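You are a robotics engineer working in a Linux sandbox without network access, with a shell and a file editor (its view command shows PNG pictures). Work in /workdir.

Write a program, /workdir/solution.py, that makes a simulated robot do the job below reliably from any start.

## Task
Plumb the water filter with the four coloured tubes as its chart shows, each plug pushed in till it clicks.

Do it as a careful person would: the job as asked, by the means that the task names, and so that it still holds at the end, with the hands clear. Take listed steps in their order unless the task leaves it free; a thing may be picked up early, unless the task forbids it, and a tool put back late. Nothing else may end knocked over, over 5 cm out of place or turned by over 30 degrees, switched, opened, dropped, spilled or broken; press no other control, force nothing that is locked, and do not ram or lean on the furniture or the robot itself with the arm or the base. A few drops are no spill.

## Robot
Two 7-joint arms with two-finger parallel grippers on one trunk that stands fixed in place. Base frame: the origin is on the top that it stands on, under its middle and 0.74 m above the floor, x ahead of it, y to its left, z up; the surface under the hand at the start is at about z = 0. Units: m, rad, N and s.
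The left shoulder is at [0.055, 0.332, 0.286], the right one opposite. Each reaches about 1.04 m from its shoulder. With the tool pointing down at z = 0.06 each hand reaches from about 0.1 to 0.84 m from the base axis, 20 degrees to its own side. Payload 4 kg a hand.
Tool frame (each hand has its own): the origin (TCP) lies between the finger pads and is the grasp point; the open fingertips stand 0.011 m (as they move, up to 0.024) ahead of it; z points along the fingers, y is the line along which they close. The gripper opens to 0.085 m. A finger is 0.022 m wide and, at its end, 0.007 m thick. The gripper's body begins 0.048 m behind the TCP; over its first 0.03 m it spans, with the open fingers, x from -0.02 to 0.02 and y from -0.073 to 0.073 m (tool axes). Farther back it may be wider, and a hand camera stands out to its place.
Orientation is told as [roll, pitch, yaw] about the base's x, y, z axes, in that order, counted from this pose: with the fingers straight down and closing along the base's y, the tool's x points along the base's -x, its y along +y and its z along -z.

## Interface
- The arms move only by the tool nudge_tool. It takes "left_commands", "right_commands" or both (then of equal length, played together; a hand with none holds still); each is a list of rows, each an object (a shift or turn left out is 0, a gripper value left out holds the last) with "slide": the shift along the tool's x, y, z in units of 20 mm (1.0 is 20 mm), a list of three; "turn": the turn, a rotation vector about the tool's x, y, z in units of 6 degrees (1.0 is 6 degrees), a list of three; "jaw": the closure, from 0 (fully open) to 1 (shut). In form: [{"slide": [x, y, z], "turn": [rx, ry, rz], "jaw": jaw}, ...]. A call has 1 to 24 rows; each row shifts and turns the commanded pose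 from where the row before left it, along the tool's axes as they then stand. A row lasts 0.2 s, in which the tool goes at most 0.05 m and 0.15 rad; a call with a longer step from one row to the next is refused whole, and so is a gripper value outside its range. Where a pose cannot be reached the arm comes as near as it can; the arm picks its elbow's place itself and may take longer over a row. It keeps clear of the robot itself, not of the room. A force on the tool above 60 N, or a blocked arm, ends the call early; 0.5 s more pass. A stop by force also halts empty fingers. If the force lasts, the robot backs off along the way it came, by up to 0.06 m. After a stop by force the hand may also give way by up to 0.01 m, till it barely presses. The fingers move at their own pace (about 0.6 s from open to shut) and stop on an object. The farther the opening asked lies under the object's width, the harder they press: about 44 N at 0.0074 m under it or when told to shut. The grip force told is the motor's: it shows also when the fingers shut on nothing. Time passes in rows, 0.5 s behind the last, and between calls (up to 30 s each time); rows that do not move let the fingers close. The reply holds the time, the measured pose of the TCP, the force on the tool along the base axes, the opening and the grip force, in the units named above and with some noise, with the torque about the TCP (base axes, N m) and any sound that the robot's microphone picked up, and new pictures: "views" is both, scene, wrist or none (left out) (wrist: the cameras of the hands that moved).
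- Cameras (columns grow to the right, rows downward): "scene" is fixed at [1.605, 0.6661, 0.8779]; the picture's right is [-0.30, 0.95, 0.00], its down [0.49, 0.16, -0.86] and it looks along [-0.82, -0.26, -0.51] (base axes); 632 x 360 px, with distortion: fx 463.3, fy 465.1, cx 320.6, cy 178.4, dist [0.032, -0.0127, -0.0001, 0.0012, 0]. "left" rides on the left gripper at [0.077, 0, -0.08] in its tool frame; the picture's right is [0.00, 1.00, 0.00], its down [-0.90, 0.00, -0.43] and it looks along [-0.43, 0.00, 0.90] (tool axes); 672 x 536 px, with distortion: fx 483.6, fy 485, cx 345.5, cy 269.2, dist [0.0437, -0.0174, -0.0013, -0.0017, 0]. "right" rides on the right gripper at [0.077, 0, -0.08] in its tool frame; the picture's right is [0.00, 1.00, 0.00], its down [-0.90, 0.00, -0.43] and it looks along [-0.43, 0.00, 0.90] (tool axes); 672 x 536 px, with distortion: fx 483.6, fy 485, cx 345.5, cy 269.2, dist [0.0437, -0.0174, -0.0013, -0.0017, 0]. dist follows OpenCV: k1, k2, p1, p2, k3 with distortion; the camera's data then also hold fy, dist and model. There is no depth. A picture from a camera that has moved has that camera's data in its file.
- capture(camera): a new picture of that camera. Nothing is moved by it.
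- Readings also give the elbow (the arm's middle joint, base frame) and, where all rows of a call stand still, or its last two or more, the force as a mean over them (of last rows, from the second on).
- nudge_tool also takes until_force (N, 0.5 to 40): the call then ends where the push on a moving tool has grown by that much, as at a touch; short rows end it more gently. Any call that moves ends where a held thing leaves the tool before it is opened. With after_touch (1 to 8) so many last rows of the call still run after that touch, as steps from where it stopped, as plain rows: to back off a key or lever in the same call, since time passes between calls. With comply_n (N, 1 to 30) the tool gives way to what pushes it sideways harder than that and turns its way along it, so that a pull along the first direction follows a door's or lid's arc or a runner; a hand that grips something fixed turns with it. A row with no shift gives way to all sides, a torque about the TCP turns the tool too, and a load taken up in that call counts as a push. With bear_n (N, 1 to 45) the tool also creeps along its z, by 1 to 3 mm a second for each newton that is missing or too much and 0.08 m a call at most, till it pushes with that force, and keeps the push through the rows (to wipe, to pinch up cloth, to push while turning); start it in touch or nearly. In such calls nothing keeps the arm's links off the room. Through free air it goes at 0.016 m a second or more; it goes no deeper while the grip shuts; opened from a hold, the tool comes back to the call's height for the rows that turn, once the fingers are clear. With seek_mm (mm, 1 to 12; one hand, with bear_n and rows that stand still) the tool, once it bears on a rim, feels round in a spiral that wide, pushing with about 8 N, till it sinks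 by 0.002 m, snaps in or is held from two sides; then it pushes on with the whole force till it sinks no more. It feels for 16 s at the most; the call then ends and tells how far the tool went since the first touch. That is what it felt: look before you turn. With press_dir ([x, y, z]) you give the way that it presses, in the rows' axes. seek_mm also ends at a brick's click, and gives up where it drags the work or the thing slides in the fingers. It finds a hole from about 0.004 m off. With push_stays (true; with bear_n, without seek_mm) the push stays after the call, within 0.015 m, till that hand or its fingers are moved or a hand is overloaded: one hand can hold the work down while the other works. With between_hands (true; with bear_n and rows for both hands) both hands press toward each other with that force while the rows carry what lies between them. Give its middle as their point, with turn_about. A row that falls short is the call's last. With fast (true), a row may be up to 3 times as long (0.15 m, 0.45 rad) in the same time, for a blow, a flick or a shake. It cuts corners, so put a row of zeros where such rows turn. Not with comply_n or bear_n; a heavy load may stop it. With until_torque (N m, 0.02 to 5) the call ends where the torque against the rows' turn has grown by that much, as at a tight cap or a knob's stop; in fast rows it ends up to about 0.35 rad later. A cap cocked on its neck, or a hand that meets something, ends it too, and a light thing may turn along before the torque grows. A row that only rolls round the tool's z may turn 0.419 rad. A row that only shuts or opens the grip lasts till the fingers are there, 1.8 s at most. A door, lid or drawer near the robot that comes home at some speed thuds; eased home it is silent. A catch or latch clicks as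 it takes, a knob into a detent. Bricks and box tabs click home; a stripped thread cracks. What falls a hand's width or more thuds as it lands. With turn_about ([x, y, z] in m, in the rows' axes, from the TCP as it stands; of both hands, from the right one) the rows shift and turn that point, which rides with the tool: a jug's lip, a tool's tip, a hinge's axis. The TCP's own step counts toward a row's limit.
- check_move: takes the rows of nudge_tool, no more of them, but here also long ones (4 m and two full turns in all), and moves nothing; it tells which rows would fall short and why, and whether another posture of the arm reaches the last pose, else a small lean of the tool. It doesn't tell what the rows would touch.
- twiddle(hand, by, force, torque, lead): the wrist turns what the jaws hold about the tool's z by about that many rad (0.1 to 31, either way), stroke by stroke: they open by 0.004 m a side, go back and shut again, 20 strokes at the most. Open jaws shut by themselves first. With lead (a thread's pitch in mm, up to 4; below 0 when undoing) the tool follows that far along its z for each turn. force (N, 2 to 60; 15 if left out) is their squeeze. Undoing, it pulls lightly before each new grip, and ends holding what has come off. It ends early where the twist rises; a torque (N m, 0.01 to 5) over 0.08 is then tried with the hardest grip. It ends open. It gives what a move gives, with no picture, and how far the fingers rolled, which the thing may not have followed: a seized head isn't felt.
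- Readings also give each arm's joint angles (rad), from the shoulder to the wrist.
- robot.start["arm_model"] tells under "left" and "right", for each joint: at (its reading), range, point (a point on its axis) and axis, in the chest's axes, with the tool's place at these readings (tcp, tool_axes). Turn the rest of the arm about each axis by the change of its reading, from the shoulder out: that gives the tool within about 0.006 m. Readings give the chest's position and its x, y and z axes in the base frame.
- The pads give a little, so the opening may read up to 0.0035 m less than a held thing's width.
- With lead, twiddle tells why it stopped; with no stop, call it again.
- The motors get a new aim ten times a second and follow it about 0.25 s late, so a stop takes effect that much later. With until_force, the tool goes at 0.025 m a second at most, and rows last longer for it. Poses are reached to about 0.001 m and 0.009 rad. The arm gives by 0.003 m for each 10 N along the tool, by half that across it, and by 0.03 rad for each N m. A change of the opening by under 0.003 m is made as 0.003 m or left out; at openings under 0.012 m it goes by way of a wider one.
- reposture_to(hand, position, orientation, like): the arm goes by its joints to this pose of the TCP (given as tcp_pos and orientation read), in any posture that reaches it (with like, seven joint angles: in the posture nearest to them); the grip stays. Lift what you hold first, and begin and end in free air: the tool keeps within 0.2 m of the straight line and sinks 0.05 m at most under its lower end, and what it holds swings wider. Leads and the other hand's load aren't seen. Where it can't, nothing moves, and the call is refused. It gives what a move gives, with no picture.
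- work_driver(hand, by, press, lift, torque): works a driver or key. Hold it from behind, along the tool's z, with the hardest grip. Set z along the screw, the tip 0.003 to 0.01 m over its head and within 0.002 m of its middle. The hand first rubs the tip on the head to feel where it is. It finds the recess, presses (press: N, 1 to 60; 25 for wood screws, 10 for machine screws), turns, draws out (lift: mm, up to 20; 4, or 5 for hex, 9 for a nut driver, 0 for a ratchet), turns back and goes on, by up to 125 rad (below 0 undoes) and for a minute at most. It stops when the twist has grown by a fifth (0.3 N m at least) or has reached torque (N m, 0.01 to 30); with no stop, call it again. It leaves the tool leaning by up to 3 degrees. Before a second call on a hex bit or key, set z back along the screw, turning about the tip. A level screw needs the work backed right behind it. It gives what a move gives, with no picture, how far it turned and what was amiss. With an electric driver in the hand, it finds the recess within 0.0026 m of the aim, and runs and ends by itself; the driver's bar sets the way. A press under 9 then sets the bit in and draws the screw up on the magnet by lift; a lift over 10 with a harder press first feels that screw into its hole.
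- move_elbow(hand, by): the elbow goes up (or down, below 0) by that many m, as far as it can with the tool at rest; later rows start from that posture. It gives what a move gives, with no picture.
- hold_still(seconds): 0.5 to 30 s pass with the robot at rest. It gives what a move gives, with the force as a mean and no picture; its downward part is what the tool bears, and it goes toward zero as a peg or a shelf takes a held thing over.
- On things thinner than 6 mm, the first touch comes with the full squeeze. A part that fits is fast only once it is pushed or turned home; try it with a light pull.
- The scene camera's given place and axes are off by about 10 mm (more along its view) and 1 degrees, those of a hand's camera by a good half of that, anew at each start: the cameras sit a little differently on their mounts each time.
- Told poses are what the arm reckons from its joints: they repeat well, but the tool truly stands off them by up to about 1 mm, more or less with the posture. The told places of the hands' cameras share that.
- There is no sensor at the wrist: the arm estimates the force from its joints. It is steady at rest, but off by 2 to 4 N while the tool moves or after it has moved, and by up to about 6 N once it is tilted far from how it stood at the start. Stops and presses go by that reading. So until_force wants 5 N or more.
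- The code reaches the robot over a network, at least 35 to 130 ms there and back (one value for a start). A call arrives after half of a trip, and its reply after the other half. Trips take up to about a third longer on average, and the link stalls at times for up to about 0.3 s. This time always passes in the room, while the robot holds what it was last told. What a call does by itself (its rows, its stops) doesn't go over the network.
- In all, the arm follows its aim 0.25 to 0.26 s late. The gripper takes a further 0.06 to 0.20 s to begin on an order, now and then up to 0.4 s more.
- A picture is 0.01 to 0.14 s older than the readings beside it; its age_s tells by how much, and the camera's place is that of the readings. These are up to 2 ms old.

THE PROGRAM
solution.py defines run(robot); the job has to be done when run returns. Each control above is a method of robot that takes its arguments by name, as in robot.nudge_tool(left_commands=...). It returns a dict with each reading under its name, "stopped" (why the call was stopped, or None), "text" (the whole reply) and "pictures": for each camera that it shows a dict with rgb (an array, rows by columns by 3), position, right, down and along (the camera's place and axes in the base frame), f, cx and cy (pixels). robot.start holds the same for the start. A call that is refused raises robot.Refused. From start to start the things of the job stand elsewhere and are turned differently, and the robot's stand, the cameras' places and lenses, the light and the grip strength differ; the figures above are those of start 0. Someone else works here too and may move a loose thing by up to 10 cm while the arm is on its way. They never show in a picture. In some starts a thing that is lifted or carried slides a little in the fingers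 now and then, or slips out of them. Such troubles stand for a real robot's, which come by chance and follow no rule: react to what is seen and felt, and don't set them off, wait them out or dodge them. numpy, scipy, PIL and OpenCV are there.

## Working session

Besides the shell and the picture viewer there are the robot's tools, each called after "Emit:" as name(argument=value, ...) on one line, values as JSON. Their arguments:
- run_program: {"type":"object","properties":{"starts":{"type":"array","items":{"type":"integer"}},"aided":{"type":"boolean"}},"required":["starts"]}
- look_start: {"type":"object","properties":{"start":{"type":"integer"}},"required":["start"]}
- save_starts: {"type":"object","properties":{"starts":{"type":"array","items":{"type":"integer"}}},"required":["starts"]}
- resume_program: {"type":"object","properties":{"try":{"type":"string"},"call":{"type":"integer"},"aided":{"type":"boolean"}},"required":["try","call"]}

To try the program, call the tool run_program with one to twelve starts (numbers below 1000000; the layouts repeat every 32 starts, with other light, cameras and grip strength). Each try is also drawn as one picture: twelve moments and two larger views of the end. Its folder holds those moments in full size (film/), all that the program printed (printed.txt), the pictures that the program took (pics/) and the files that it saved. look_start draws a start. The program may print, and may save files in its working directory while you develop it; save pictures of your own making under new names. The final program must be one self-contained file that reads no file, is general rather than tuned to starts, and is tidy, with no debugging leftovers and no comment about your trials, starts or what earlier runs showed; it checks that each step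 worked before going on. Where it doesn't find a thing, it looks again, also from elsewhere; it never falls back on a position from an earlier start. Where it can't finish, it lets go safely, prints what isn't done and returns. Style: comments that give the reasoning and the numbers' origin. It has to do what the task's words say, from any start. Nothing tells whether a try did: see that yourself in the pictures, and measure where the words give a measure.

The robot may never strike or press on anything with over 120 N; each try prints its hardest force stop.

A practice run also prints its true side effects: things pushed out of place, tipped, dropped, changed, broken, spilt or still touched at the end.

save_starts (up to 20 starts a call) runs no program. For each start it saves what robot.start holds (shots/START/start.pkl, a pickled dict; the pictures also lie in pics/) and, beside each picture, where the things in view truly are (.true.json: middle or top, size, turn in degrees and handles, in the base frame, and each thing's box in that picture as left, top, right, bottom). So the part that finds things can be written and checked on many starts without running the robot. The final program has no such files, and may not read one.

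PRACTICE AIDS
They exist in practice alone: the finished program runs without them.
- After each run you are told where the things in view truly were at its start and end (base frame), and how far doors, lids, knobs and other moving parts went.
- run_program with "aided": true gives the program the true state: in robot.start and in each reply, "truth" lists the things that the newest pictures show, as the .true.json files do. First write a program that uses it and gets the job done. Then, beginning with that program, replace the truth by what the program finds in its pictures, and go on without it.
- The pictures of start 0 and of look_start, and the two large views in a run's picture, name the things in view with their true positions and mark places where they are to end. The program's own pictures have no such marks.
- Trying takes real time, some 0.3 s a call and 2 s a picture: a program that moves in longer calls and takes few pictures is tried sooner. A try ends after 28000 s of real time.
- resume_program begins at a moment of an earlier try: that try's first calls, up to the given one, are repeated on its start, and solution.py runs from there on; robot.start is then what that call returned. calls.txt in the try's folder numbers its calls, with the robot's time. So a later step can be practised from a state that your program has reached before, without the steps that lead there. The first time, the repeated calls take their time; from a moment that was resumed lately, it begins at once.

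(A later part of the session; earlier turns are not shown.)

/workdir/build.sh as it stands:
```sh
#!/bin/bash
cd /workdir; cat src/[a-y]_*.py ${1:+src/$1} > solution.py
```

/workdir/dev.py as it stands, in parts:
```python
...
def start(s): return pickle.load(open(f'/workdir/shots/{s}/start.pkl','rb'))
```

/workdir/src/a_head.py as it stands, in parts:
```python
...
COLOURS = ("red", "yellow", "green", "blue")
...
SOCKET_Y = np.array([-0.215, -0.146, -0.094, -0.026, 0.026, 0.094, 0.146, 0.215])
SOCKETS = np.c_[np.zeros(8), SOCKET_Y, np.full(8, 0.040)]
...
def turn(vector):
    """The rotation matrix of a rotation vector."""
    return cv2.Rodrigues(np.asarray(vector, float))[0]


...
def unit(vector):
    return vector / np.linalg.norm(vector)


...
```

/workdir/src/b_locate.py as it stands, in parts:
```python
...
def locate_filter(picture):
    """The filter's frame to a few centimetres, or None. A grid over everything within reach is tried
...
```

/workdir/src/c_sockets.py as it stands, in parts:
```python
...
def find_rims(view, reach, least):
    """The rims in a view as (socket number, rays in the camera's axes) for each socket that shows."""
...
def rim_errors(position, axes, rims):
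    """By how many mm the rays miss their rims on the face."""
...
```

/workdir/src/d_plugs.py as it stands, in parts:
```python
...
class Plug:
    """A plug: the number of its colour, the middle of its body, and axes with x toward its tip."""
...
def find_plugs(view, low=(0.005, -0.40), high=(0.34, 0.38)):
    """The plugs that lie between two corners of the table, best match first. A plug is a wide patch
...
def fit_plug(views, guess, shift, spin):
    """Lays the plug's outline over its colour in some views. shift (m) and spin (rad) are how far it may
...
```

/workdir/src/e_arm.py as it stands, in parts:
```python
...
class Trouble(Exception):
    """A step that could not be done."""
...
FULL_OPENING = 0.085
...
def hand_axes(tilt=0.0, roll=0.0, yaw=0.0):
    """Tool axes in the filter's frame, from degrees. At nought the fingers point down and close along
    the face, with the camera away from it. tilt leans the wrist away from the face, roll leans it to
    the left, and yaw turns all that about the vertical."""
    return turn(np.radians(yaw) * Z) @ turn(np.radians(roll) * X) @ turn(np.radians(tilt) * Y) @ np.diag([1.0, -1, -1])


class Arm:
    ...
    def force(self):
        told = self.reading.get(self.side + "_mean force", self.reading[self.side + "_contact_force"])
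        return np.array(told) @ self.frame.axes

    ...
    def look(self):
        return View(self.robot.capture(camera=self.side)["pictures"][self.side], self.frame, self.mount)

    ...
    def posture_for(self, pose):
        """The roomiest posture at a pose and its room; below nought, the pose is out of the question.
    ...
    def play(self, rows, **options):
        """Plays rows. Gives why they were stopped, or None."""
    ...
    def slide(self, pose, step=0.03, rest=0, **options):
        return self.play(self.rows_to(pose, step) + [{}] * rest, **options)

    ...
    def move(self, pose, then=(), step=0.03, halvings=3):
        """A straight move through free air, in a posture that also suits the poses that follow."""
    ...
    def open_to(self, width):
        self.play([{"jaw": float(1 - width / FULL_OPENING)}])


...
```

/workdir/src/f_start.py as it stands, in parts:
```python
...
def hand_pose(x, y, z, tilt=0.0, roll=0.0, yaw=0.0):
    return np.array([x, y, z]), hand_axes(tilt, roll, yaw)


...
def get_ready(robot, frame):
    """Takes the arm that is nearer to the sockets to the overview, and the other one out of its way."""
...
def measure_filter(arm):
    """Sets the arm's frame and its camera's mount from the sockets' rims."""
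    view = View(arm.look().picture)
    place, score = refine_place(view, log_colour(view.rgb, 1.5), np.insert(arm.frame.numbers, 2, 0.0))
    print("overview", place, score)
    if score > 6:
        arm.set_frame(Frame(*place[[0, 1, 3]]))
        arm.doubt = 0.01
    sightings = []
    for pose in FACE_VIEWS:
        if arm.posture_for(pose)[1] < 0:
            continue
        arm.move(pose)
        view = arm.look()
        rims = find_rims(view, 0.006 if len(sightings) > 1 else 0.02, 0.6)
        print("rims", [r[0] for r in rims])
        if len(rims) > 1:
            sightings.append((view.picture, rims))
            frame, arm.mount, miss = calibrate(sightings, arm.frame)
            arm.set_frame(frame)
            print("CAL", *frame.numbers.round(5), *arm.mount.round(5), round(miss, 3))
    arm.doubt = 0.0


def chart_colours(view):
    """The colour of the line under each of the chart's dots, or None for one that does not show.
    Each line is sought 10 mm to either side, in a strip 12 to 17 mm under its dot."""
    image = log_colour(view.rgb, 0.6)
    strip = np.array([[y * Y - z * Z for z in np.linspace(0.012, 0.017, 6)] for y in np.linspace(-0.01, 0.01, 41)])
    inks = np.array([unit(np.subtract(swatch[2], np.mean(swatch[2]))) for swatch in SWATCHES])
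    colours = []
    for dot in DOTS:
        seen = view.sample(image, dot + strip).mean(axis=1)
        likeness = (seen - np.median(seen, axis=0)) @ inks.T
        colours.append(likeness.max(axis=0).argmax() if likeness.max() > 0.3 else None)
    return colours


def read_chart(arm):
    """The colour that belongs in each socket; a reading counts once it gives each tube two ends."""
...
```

View /workdir/v/a.png

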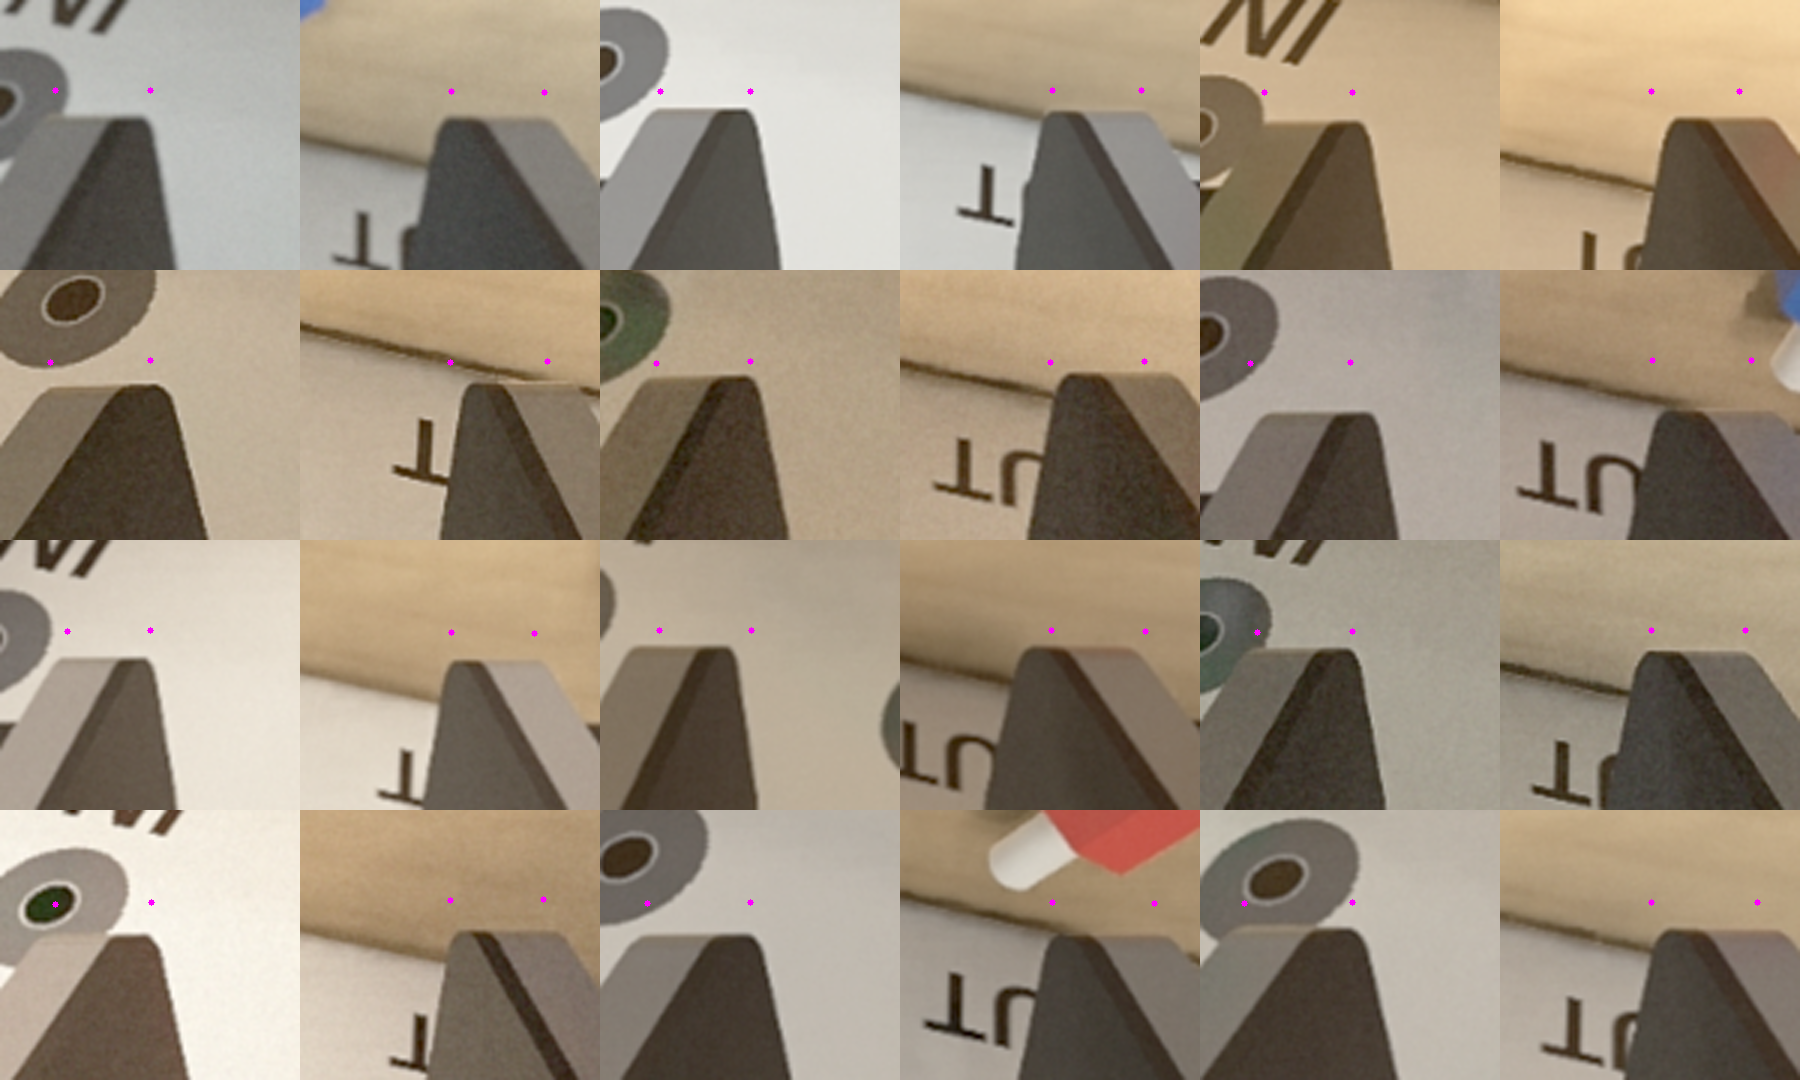

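```bash
cd /workdir && cat > src/g_hand.py <<'EOF'


# ---------------------------------------------------------------- taking a plug and plugging it in

TILT = 20                 # keeps the hand off the canisters and the spout while a level plug goes in
FINGERTIP = 0.024         # how far the nearly shut fingers reach past the TCP
OPENING = 0.028           # leaves 6 mm on each side of a plug
TRAVEL = 0.065            # fingertips at this height pass over the plugs that are in
STAND_OFF = 0.015         # from here the camera sees past the stem to its socket
FACING = turn(np.pi * Z)  # the axes of a plug that points at the face


def raised(pose, height):
    """The pose moved up or down till the fingertips are at this height."""
    return pose[0] + (height - pose[0][2] - FINGERTIP * pose[1][2, 2]) * Z, pose[1]


def grasp_pose(plug, roll=0.0, tilt=TILT):
    """The fingertips reach 3 mm past the plug's axis, or as far as keeps their corners off the table.
    They stay 3 mm behind its middle, so that they don't meet the face when it is home."""
    axes = plug.axes @ FACING @ hand_axes(tilt, roll)
    lowest = 0.011 * abs(axes[2, 0]) + (OPENING / 2 + 0.007) * abs(axes[2, 1]) + 0.001
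    middle = plug.at(-0.002 * X)
    sink = min(0.003, middle[2] - lowest) / -axes[2, 2]
    return middle + (sink - FINGERTIP) * axes[:, 2], axes


def best_roll(arm, pose_at, rolls):
    """The first roll at which the arm has good room, else the roomiest; None if there is none."""
    rooms = []
    for roll in rolls:
        rooms.append(arm.posture_for(pose_at(roll))[1])
        if rooms[-1] > 0.012:
            return roll
    return rolls[np.argmax(rooms)] if max(rooms) > 0.002 else None


class Held:
    """A plug in the hand, kept in the tool's axes."""

    def __init__(self, plug, pose):
        self.colour = plug.colour
        self.middle, self.axes = pose[1].T @ (plug.middle - pose[0]), pose[1].T @ plug.axes

    def plug(self, pose):
        return Plug(self.colour, pose[0] + pose[1] @ self.middle, pose[1] @ self.axes)

    def pose_for(self, tip, roll, heading=-X):
        """The hand's pose that points the plug along a heading with its tip at a place."""
        axes = hand_axes(TILT, roll)
        axes = Rotation.align_vectors([heading], [axes @ self.axes[:, 0]])[0].as_matrix() @ axes
        return tip - axes @ (self.middle + TIP * self.axes[:, 0]), axes


def pick(arm, plug, survey):
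    roll = best_roll(arm, lambda r: grasp_pose(plug, r), (0, 5, -5, 10, -10, 15, -15, 22, -22))
    if roll is None:
        raise Trouble("out of reach")
    grasp = grasp_pose(plug, roll)
    arm.open_to(OPENING)
    arm.move(raised(grasp, TRAVEL), [grasp])
    view = arm.look()
    near = [p for p in find_plugs(view, plug.middle[:2] - 0.02, plug.middle[:2] + 0.02)
            if p.colour == plug.colour and p.axes[:, 0] @ plug.axes[:, 0] > 0.8]
    if not near:
        raise Trouble("the plug is gone")
    free = fit_plug([view, survey], near[0], np.array([0.004, 0.004, 0.004]), np.array([0.1, 0.15, 0.15]))
    plug = fit_plug([view], near[0], np.array([0.003, 0.003, 0.0002]), np.array([0.05, 0.01, 0.15]))
    log("pick", COLOURS[plug.colour], "roll", roll, "free", free, "lying", plug)
    if free.middle[2] > 0.0115:
        plug = free
    grasp = grasp_pose(plug, roll)
    arm.move(raised(grasp, plug.middle[2] + 0.02), [grasp])
    stopped = arm.slide(grasp, 0.005, until_force=8)
    log("down", stopped, arm.pose[0] - grasp[0], arm.force)
    arm.open_to(0.0)
    log("width", arm.width)
    if not 0.0145 < arm.width < 0.0172:
        raise Trouble("missed the plug")
    # The pads turn the plug till two flats lie against them.
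    held = Held(plug, arm.pose)
    along = unit(held.axes[:, 0] * (1, 0, 1))
    held.middle, held.axes = held.middle * (1, 0, 1), np.c_[along, Y, np.cross(along, Y)]
    seen = fit_plug([arm.look()], held.plug(arm.pose), np.array([0.0015, 0.0015, 0.0007]), np.array([0.03, 0.03, 0.03]))
    log("held", held.plug(arm.pose), "seen", seen)
    return Held(seen, arm.pose)


def socket_shift(view):
    """Where the sockets are in a view against where they should be: the arm stands off its reckoning
    by up to a millimetre, and differently in each posture."""
    rims = find_rims(view, 0.003, 0.4)
    if not rims:
        return np.zeros(3)
    return least_squares(lambda s: np.r_[0.5 * rim_errors(view.position - s / 1000, view.axes, rims), s],
                         np.zeros(3)).x / 1000


def insert(arm, held, socket):
    mouth = SOCKETS[socket]
    roll = best_roll(arm, lambda r: held.pose_for(mouth - 0.017 * X, r), (0, 8, -8, 15, -15, 22, -22, 30, -30))
    if roll is None:
        raise Trouble("socket out of reach")
    before = held.pose_for(mouth + STAND_OFF * X, roll)
    arm.move(raised(arm.aim, TRAVEL), step=0.015)
    log("lifted", arm.force, arm.width)
    arm.move(raised(held.pose_for(mouth + 0.03 * X, roll), TRAVEL), [before, held.pose_for(mouth - 0.017 * X, roll)], 0.015)
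    arm.move(before, [held.pose_for(mouth - 0.017 * X, roll)], 0.01)
    log("carried", "roll", roll, arm.force, arm.width)
    if arm.width < 0.0145:
        raise Trouble("lost the plug")
    view = arm.look()
    seen = fit_plug([view], held.plug(arm.pose), np.array([0.002, 0.001, 0.002]), np.array([0.03, 0.1, 0.03]))
    shift = socket_shift(view)
    log("before", held.plug(arm.pose), "seen", seen, "shift", 1000 * shift)
    held, mouth = Held(seen, arm.pose), mouth + shift

    def depth():
        return mouth[0] - held.plug(arm.pose).at(TIP * X)[0]

    arm.slide(held.pose_for(mouth + 0.004 * X, roll), 0.004)
    arm.slide(held.pose_for(mouth - 0.022 * X, roll), 0.003, until_force=7)
    log("touch", "depth %.1f" % (1000 * depth()), 1000 * (held.plug(arm.pose).at(TIP * X) - mouth), arm.force)
    if depth() < 0.006:
        arm.look()
        tip = held.middle + TIP * held.axes[:, 0]
        stopped = arm.play([{}, {}], bear_n=10, seek_mm=4, press_dir=(arm.aim[1].T @ -X).tolist(), turn_about=tip.tolist())
        arm.aim = arm.pose
        log("SEEK", "depth %.1f" % (1000 * depth()), 1000 * (held.plug(arm.pose).at(TIP * X) - mouth), held.plug(arm.pose), stopped)
    arm.heard.clear()
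    if depth() > 0.006:
        for _ in range(12):
            sideways = arm.force * (0, 1, 1) * 0.0003
            arm.slide((arm.aim[0] - 0.004 * X + sideways, arm.aim[1]), 0.004)
            if arm.heard or arm.force[0] > 42:
                break
    log("push", arm.heard, "depth %.1f" % (1000 * depth()), arm.force)
    snapped = any("snap" in sound for sound in arm.heard)
    arm.slide((arm.pose[0], arm.aim[1]), 0.005)
    log("eased", "depth %.1f" % (1000 * depth()), arm.force)
    if not snapped:
        raise Trouble("no click")
    let_go(arm)
    home = Plug(held.colour, SOCKETS[socket] + 0.012 * X, FACING @ turn(np.radians(-roll) * X))
    log("seated", fit_plug([arm.look()], home, np.array([0.003, 0.001, 0.0005]), np.array([0.3, 0.02, 0.02])), arm.heard)


def let_go(arm):
    arm.open_to(OPENING)
    arm.move(raised((arm.aim[0] + 0.005 * X, arm.aim[1]), TRAVEL + 0.02), step=0.015)
EOF
cat > src/h_job.py <<'EOF'


# ---------------------------------------------------------------- the job

SURVEYS = [hand_pose(0.13, -0.12, 0.25, -12), hand_pose(0.13, 0.11, 0.24, -12, 12)]


def survey(arm):
    """The loose plugs, each with the view that shows it best."""
    found = []
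    arm.open_to(FULL_OPENING)
    for pose in sorted(SURVEYS, key=lambda p: np.linalg.norm(p[0] - arm.aim[0])):
        arm.move(pose)
        view = arm.look()
        for plug in find_plugs(view):
            rough = plug.match
            plug = fit_plug([view], plug, np.array([0.003, 0.003, 0.0003]), np.array([0.05, 0.02, 0.15]))
            plug.match = (plug.match + rough) / 2
            found.append((plug, view))
    plugs = []
    for plug, view in sorted(found, key=lambda f: -f[0].match):
        if plug.match > 0.75 and all(np.linalg.norm(plug.middle - other.middle) > 0.015 for other, _ in plugs):
            plugs.append((plug, view))
    return plugs


def plumb(arm, chart):
    todo = set(range(8))
    for colour in (3, 1, 0, 2):
        for attempt in range(4):
            sockets = [s for s in sorted(todo) if chart[s] == colour]
            if not sockets:
                break
            plugs = sorted([f for f in survey(arm) if f[0].colour == colour][:len(sockets)], key=lambda f: f[0].middle[1])
            log("=== t", arm.reading["clock"], COLOURS[colour], sockets, *[f[0] for f in plugs])
            if not plugs:
                log("NOT FOUND")
                break
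            end = 0 if np.mean([f[0].middle[1] for f in plugs]) > np.mean(SOCKET_Y[sockets]) else -1
            try:
                insert(arm, pick(arm, *plugs[end]), sockets[end])
                todo.remove(sockets[end])
            except Trouble as trouble:
                log("TROUBLE", trouble)
                arm.look()
                let_go(arm)
    survey(arm)
    log("RESULT left", sorted(todo))
EOF
cat > src/z_try.py <<'EOF'


def log(*things):
    def show(t):
        if isinstance(t, Plug):
            return "<%s %.1f %.1f %.1f yaw %.1f pitch %.1f m%.2f>" % (COLOURS[t.colour][0], *(1000 * t.middle), t.yaw, np.degrees(np.arcsin(t.axes[2, 0])), t.match)
        if isinstance(t, np.ndarray):
            return str((t.round(4) if np.abs(t).max() < 0.05 else t.round(1)).tolist())
        return str(t)[:110]
    with open("log.txt", "a") as f:
        f.write(" ".join(show(t) for t in things) + "\n")
    if things[0] in ("RESULT left", "TROUBLE"):
        print(*things)


def run(robot):
    frame = locate_filter(robot.start["pictures"]["scene"])
    arm = get_ready(robot, frame)
    measure_filter(arm)
    chart = read_chart(arm)
    plumb(arm, chart)
EOF
sed -i 's/    print("overview"/    log("overview"/; s/        print("rims"/        log("rims"/; s/            print("CAL"/            log("CAL"/' src/f_start.py
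sed -i 's/colours.append(likeness.max(axis=0).argmax() if likeness.max() > 0.3 else None)/colours.append(int(likeness.max(axis=0).argmax()) if likeness.max() > 0.2 else None)/' src/f_start.py
./build.sh z_try.py; python -c "import solution"
```

```text
(no output)
```

Emit:
run_program(starts=[36])

```text
start 36: the program ran to its end; ended at 334 s after 259 calls; force stops 0; side effects: none; picture: runs/011_start36/film.png
truly, at the start (base frame, m): red tube middle [0.706, 0.415, 0.004]; red tube plug middle [0.595, 0.457, 0.008], turned 50.0 degrees; red tube plug middle [0.646, 0.518, 0.008], turned 50.0 degrees; yellow tube middle [0.542, 0.214, 0.004]; yellow tube plug middle [0.426, 0.244, 0.008], turned 56.0 degrees; yellow tube plug middle [0.471, 0.31, 0.008], turned 56.0 degrees; green tube middle [0.792, 0.508, 0.004]; green tube plug middle [0.683, 0.557, 0.008], turned 46.0 degrees; green tube plug middle [0.738, 0.615, 0.008], turned 46.0 degrees; blue tube middle [0.643, 0.307, 0.004]; blue tube plug middle [0.525, 0.331, 0.008], turned 59.0 degrees; blue tube plug middle [0.566, 0.4, 0.008], turned 59.0 degrees
truly, at the end (base frame, m): red tube middle [0.515, 0.308, 0.022]; red tube plug middle [0.374, 0.314, 0.04], turned 45.0 degrees; red tube plug middle [0.508, 0.448, 0.04], turned 45.0 degrees; yellow tube middle [0.559, 0.348, 0.024]; yellow tube plug middle [0.423, 0.363, 0.04], turned 45.0 degrees; yellow tube plug middle [0.545, 0.484, 0.04], turned 45.0 degrees; green tube middle [0.601, 0.391, 0.027]; green tube plug middle [0.46, 0.4, 0.04], turned 45.0 degrees; green tube plug middle [0.593, 0.533, 0.04], turned 45.0 degrees; blue tube middle [0.734, 0.517, 0.023]; blue tube plug middle [0.63, 0.569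, 0.04], turned 44.0 degrees; blue tube plug middle [0.678, 0.618, 0.04], turned 45.0 degrees
RESULT left []
```

View /workdir/runs/011_start36/film.png

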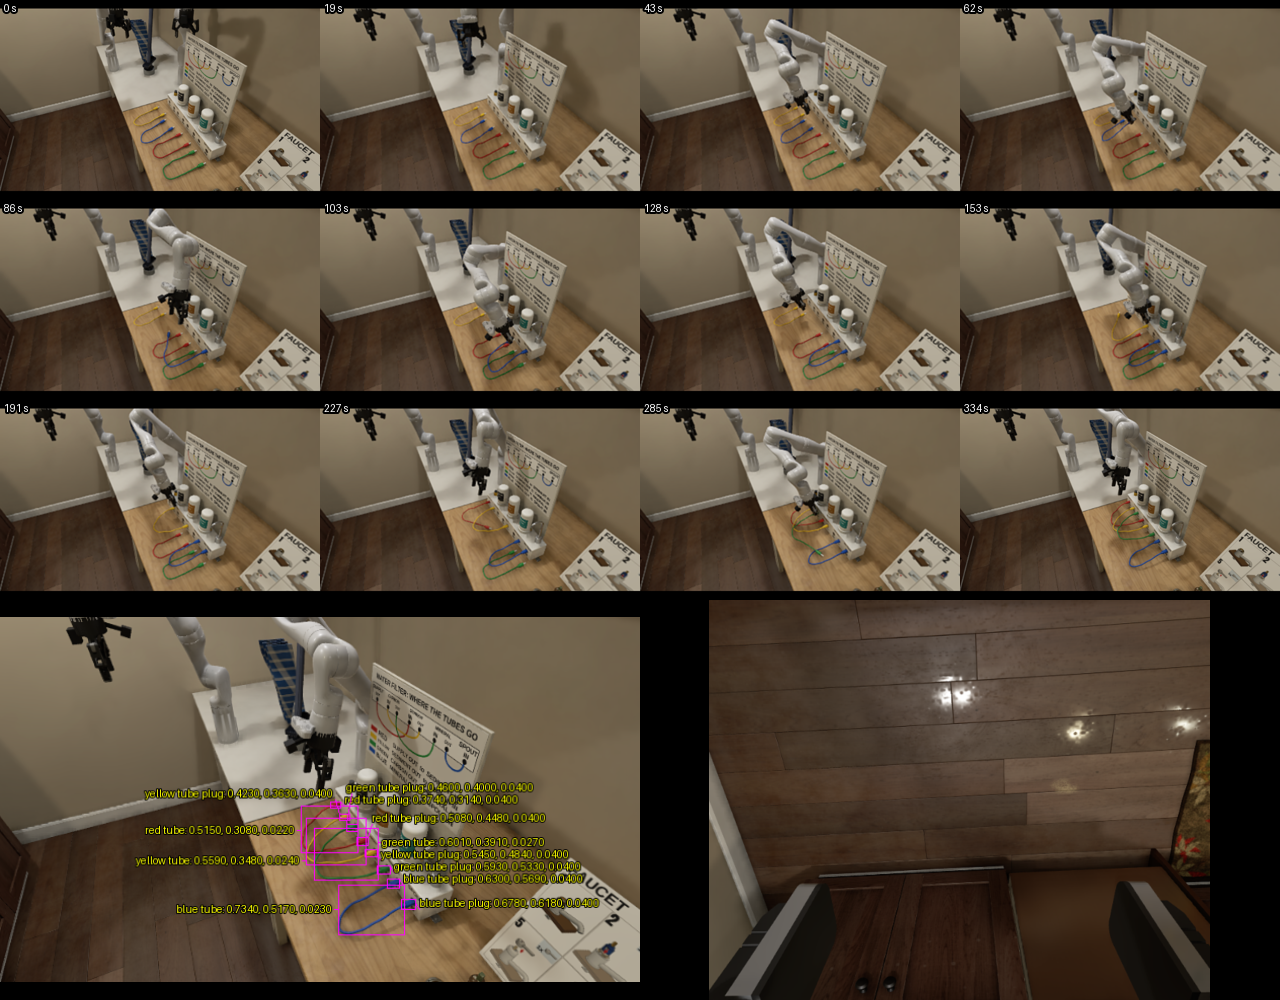

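```bash
cd /workdir && cat runs/011_start36/log.txt; ls runs/011_start36 runs/011_start36/film
```

```text
overview [0.5, 0.5, 0.0, 5.5] 9.46095163313368
rims [1, 2, 3, 4, 5, 6]
CAL 0.51953 0.47344 5.50683 0.0 0.00059 -0.00251 0.00203 0.00113 0.00115 0.058
rims [2, 3, 4, 5, 6]
CAL 0.52075 0.4719 5.50577 0.00021 0.00092 -0.00371 0.00693 -0.0026 -0.00069 0.069
rims [5, 6, 7]
CAL 0.52072 0.47193 5.50102 0.00088 0.00101 -0.00383 0.00732 -0.0046 0.00284 0.073
rims [2, 3, 4, 6]
CAL 0.52062 0.47193 5.50239 0.00038 0.00139 -0.00371 0.00831 -0.00289 0.00173 0.092
rims [0, 1, 2, 3]
CAL 0.52059 0.47197 5.49767 0.00107 0.00083 -0.00386 0.0065 -0.00503 0.00542 0.108
=== t 52.7 blue [6, 7] <b 107.1 -95.3 8.0 yaw 13.9 pitch -0.1 m1.00> <b 87.5 -17.8 8.0 yaw 13.8 pitch -0.2 m1.00>
pick blue roll 0 free <b 87.4 -17.8 7.7 yaw 14.1 pitch -0.7 m1.00> lying <b 87.4 -17.8 8.0 yaw 14.3 pitch -0.0 m1.00>
down None [-0.0004, 0.0002, -0.0001] [-1.6, 0.8, -0.6]
width 0.0156
held <b 87.3 -17.4 8.0 yaw 14.2 pitch -0.0 m0.00> seen <b 87.5 -17.8 8.0 yaw 14.1 pitch -0.2 m0.92>
lifted [-0.5, 0.8, -1.5] 0.0156
carried roll 22 [-1.6, 1.1, -0.9] 0.0156
before <b 43.0 215.0 40.1 yaw 0.1 pitch 0.1 m0.00> seen <b 42.0 214.8 39.8 yaw 0.6 pitch -0.4 m0.95> shift [-0.1, -0.2, 0.2]
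touch depth 7.0 [-7.0, 0.3, -0.6] [-1.2, 1.2, -1.2]
push ['heard: snap'] depth 18.0 [15.1, 1.3, -0.4]
eased depth 18.0 [-0.3, 1.7, -3.3]
seated <b 10.4 215.0 40.2 yaw 0.2 pitch 0.4 m0.97> ['heard: snap']
=== t 88.7 blue [6] <b 118.3 15.5 8.0 yaw 57.5 pitch -0.1 m1.00>
pick blue roll 0 free <b 118.4 15.8 8.8 yaw 57.5 pitch -3.2 m0.99> lying <b 117.7 15.0 8.0 yaw 57.4 pitch -0.0 m0.99>
down None [0.0, 0.0004, -0.0005] [-0.4, 1.1, -0.3]
width 0.0163
held <b 117.6 15.0 8.0 yaw 57.5 pitch -0.0 m0.00> seen <b 117.9 14.8 8.2 yaw 57.1 pitch -0.6 m0.88>
lifted [-0.6, 1.3, -0.6] 0.0163
carried roll 8 [-2.9, 1.6, -0.7] 0.0163
before <b 44.2 146.6 40.7 yaw -0.1 pitch -0.2 m0.00> seen <b 44.5 146.7 41.0 yaw -0.5 pitch -2.7 m0.96> shift [0.1, 0.2, 0.2]
touch depth 12.6 [-12.6, 0.1, -0.3] [-0.9, 2.1, -2.3]
push ['heard: snap'] depth 18.3 [13.5, 0.4, -1.5]
eased depth 18.4 [-0.5, 1.9, -2.4]
seated <b 10.2 145.8 40.1 yaw 0.0 pitch 0.4 m0.97> ['heard: snap']
=== t 124.3 yellow [1, 4] <y 98.5 -226.5 8.0 yaw 11.3 pitch -0.0 m0.98> <y 83.5 -147.8 8.0 yaw 10.8 pitch -0.0 m0.99>
pick yellow roll 0 free <y 83.3 -148.1 8.0 yaw 10.5 pitch 0.2 m0.99> lying <y 83.1 -148.4 8.0 yaw 10.8 pitch 0.0 m1.00>
down None [-0.0002, 0.0001, 0.0001] [-0.5, -0.1, 0.0]
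width 0.016
held <y 83.1 -148.3 8.0 yaw 10.7 pitch 0.0 m0.00> seen <y 82.9 -148.5 7.8 yaw 10.5 pitch 0.2 m0.90>
lifted [0.1, 0.7, -0.9] 0.016
carried roll 0 [-1.0, 2.1, -0.4] 0.0156
before <y 43.7 26.6 39.4 yaw -0.0 pitch -0.0 m0.00> seen <y 42.4 26.2 38.9 yaw 0.1 pitch 1.1 m0.90> shift [0.2, 0.3, 0.2]
touch depth 8.1 [-8.1, -0.1, -0.3] [-0.3, 1.7, -0.2]
push ['heard: snap'] depth 20.3 [20.0, 0.5, -0.3]
eased depth 20.2 [-0.9, 2.2, -2.9]
seated <y 11.3 26.1 40.0 yaw 0.3 pitch 0.3 m1.00> ['heard: snap']
=== t 160.1 yellow [1] <y 107.4 -157.1 8.0 yaw 53.6 pitch 0.0 m0.99>
pick yellow roll 0 free <y 107.2 -157.3 6.7 yaw 53.9 pitch 0.8 m1.00> lying <y 108.0 -156.5 8.0 yaw 54.2 pitch -0.0 m1.00>
down None [0.0003, -0.0006, 0.0006] [-0.4, 1.1, 0.1]
width 0.016
held <y 108.5 -156.8 8.0 yaw 54.5 pitch -0.0 m0.00> seen <y 108.2 -157.5 8.0 yaw 54.1 pitch -0.0 m0.91>
lifted [-0.3, 0.3, -1.1] 0.016
carried roll 0 [-1.6, 1.0, 0.1] 0.016
before <y 44.2 -145.6 40.2 yaw -0.2 pitch -0.0 m0.00> seen <y 43.4 -145.9 39.3 yaw -0.4 pitch 0.9 m0.92> shift [0.2, 0.1, 0.1]
touch depth 10.0 [-10.0, -0.0, -0.3] [-4.7, 2.8, 1.0]
push ['heard: snap'] depth 19.6 [19.1, -0.7, -1.7]
eased depth 19.6 [-1.8, 2.5, -4.1]
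seated <y 11.5 -145.7 40.0 yaw 0.3 pitch 0.3 m1.00> ['heard: snap']
=== t 195.1 red [0, 3] <r 67.2 42.6 8.0 yaw 5.5 pitch 0.0 m0.99> <r 60.5 122.5 8.0 yaw 4.6 pitch 0.0 m1.00>
pick red roll 0 free <r 66.9 42.4 7.8 yaw 5.0 pitch 0.8 m0.98> lying <r 66.7 42.1 8.0 yaw 5.2 pitch -0.0 m1.00>
down None [0.0003, 0.0009, 0.0047] [-2.1, 1.4, 8.0]
width 0.0156
held <r 66.7 41.8 8.0 yaw 5.1 pitch -0.0 m0.00> seen <r 67.2 41.4 8.0 yaw 4.7 pitch 0.1 m0.91>
lifted [-0.9, 1.3, -1.4] 0.0156
carried roll 0 [-1.1, 0.2, 0.6] 0.0156
before <r 43.3 -215.0 39.4 yaw -0.2 pitch -0.1 m0.00> seen <r 43.2 -215.1 40.0 yaw -0.3 pitch -1.1 m0.96> shift [-0.1, -0.2, 0.2]
touch depth 7.8 [-7.8, 0.2, -0.1] [-3.9, -0.5, 0.1]
push ['heard: snap'] depth 16.7 [12.8, -1.2, -0.3]
eased depth 16.8 [-2.9, 0.9, -3.1]
seated <r 11.5 -214.7 40.1 yaw 0.4 pitch 0.5 m0.97> ['heard: snap']
=== t 229.9 red [3] <r 101.6 -37.3 8.0 yaw -51.5 pitch 0.0 m1.00>
pick red roll 0 free <r 101.5 -37.5 9.0 yaw -51.9 pitch 0.0 m0.97> lying <r 100.5 -36.7 8.0 yaw -51.8 pitch -0.0 m0.98>
down None [0.0003, 0.0005, 0.0001] [-1.6, 1.1, -0.4]
width 0.016
held <r 101.0 -36.3 8.0 yaw -51.8 pitch -0.0 m0.00> seen <r 101.2 -36.9 8.0 yaw -51.6 pitch 0.4 m0.91>
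lifted [-1.1, -0.1, -1.2] 0.016
carried roll 0 [-0.6, 1.2, 0.0] 0.016
before <r 44.2 -26.1 39.1 yaw -0.0 pitch 0.1 m0.00> seen <r 44.4 -26.1 39.4 yaw -0.2 pitch -1.1 m0.98> shift [0.2, 0.2, 0.1]
touch depth 8.4 [-8.4, 0.3, -0.2] [-4.9, -0.3, 0.2]
push ['heard: snap'] depth 17.0 [11.5, -0.1, -0.9]
eased depth 16.9 [-3.3, 0.6, -3.8]
seated <r 10.9 -25.9 40.1 yaw 0.1 pitch 0.5 m0.97> ['heard: snap']
=== t 262.8 green [2, 5] <g 57.8 175.6 8.0 yaw 1.3 pitch -0.0 m1.00> <g 55.7 255.5 8.0 yaw 1.7 pitch -0.1 m1.00>
pick green roll 10 free <g 58.7 174.9 9.2 yaw 1.3 pitch -2.1 m1.00> lying <g 57.8 174.8 8.0 yaw 1.7 pitch 0.0 m1.00>
down None [0.0007, 0.0002, 0.0002] [-1.9, 2.6, 1.0]
width 0.0163
held <g 57.8 174.9 8.0 yaw 1.5 pitch 0.1 m0.00> seen <g 57.4 174.0 8.3 yaw 2.4 pitch 0.1 m0.93>
lifted [-1.9, 0.2, -0.4] 0.0163
carried roll 0 [-1.7, 1.3, -0.8] 0.0163
before <g 43.7 -94.6 40.0 yaw -0.1 pitch 0.1 m0.00> seen <g 44.0 -94.6 40.6 yaw 0.4 pitch -0.5 m0.91> shift [-0.0, 0.0, 0.1]
touch depth 11.6 [-11.6, 0.3, -0.1] [-1.3, 2.0, -1.1]
push ['heard: snap'] depth 17.1 [14.7, 0.4, -0.4]
eased depth 17.1 [-0.8, 2.3, -0.9]
seated <g 10.8 -93.9 40.2 yaw 0.3 pitch 0.5 m0.97> ['heard: snap']
=== t 298.8 green [5] <g 126.0 155.4 8.0 yaw -70.9 pitch -0.1 m0.99>
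pick green roll 0 free <g 126.0 155.1 12.3 yaw -70.9 pitch 4.1 m0.97> lying <g 124.2 159.5 8.0 yaw -70.4 pitch 0.1 m0.96>
down None [0.0003, 0.0003, 0.0003] [-3.5, 0.9, 1.5]
width 0.0167
held <g 126.2 155.2 12.2 yaw -70.8 pitch 4.2 m0.00> seen <g 125.9 154.3 12.1 yaw -70.4 pitch 3.5 m0.91>
lifted [-2.1, 1.5, -0.1] 0.0167
carried roll 0 [-1.8, 1.1, 0.7] 0.0163
before <g 44.0 94.4 39.8 yaw -0.1 pitch -0.1 m0.00> seen <g 44.0 94.3 40.9 yaw -0.1 pitch -3.7 m0.93> shift [-0.2, 0.1, 0.6]
touch depth 9.9 [-9.9, -0.0, -0.3] [-3.9, -0.8, -0.2]
push ['heard: snap'] depth 17.9 [9.2, 2.1, -0.9]
eased depth 17.8 [-4.0, -0.2, -1.3]
seated <g 10.7 94.0 40.2 yaw 0.1 pitch 0.6 m0.95> ['heard: snap']
RESULT left []
runs/011_start36:
calls.txt
film
film.png
log.txt
pics
printed.txt
solution.py

runs/011_start36/film:
00_0s.png
01_19s.png
02_43s.png
03_62s.png
04_86s.png
05_103s.png
06_128s.png
07_153s.png
08_191s.png
09_227s.png
10_285s.png
11_334s.png
```

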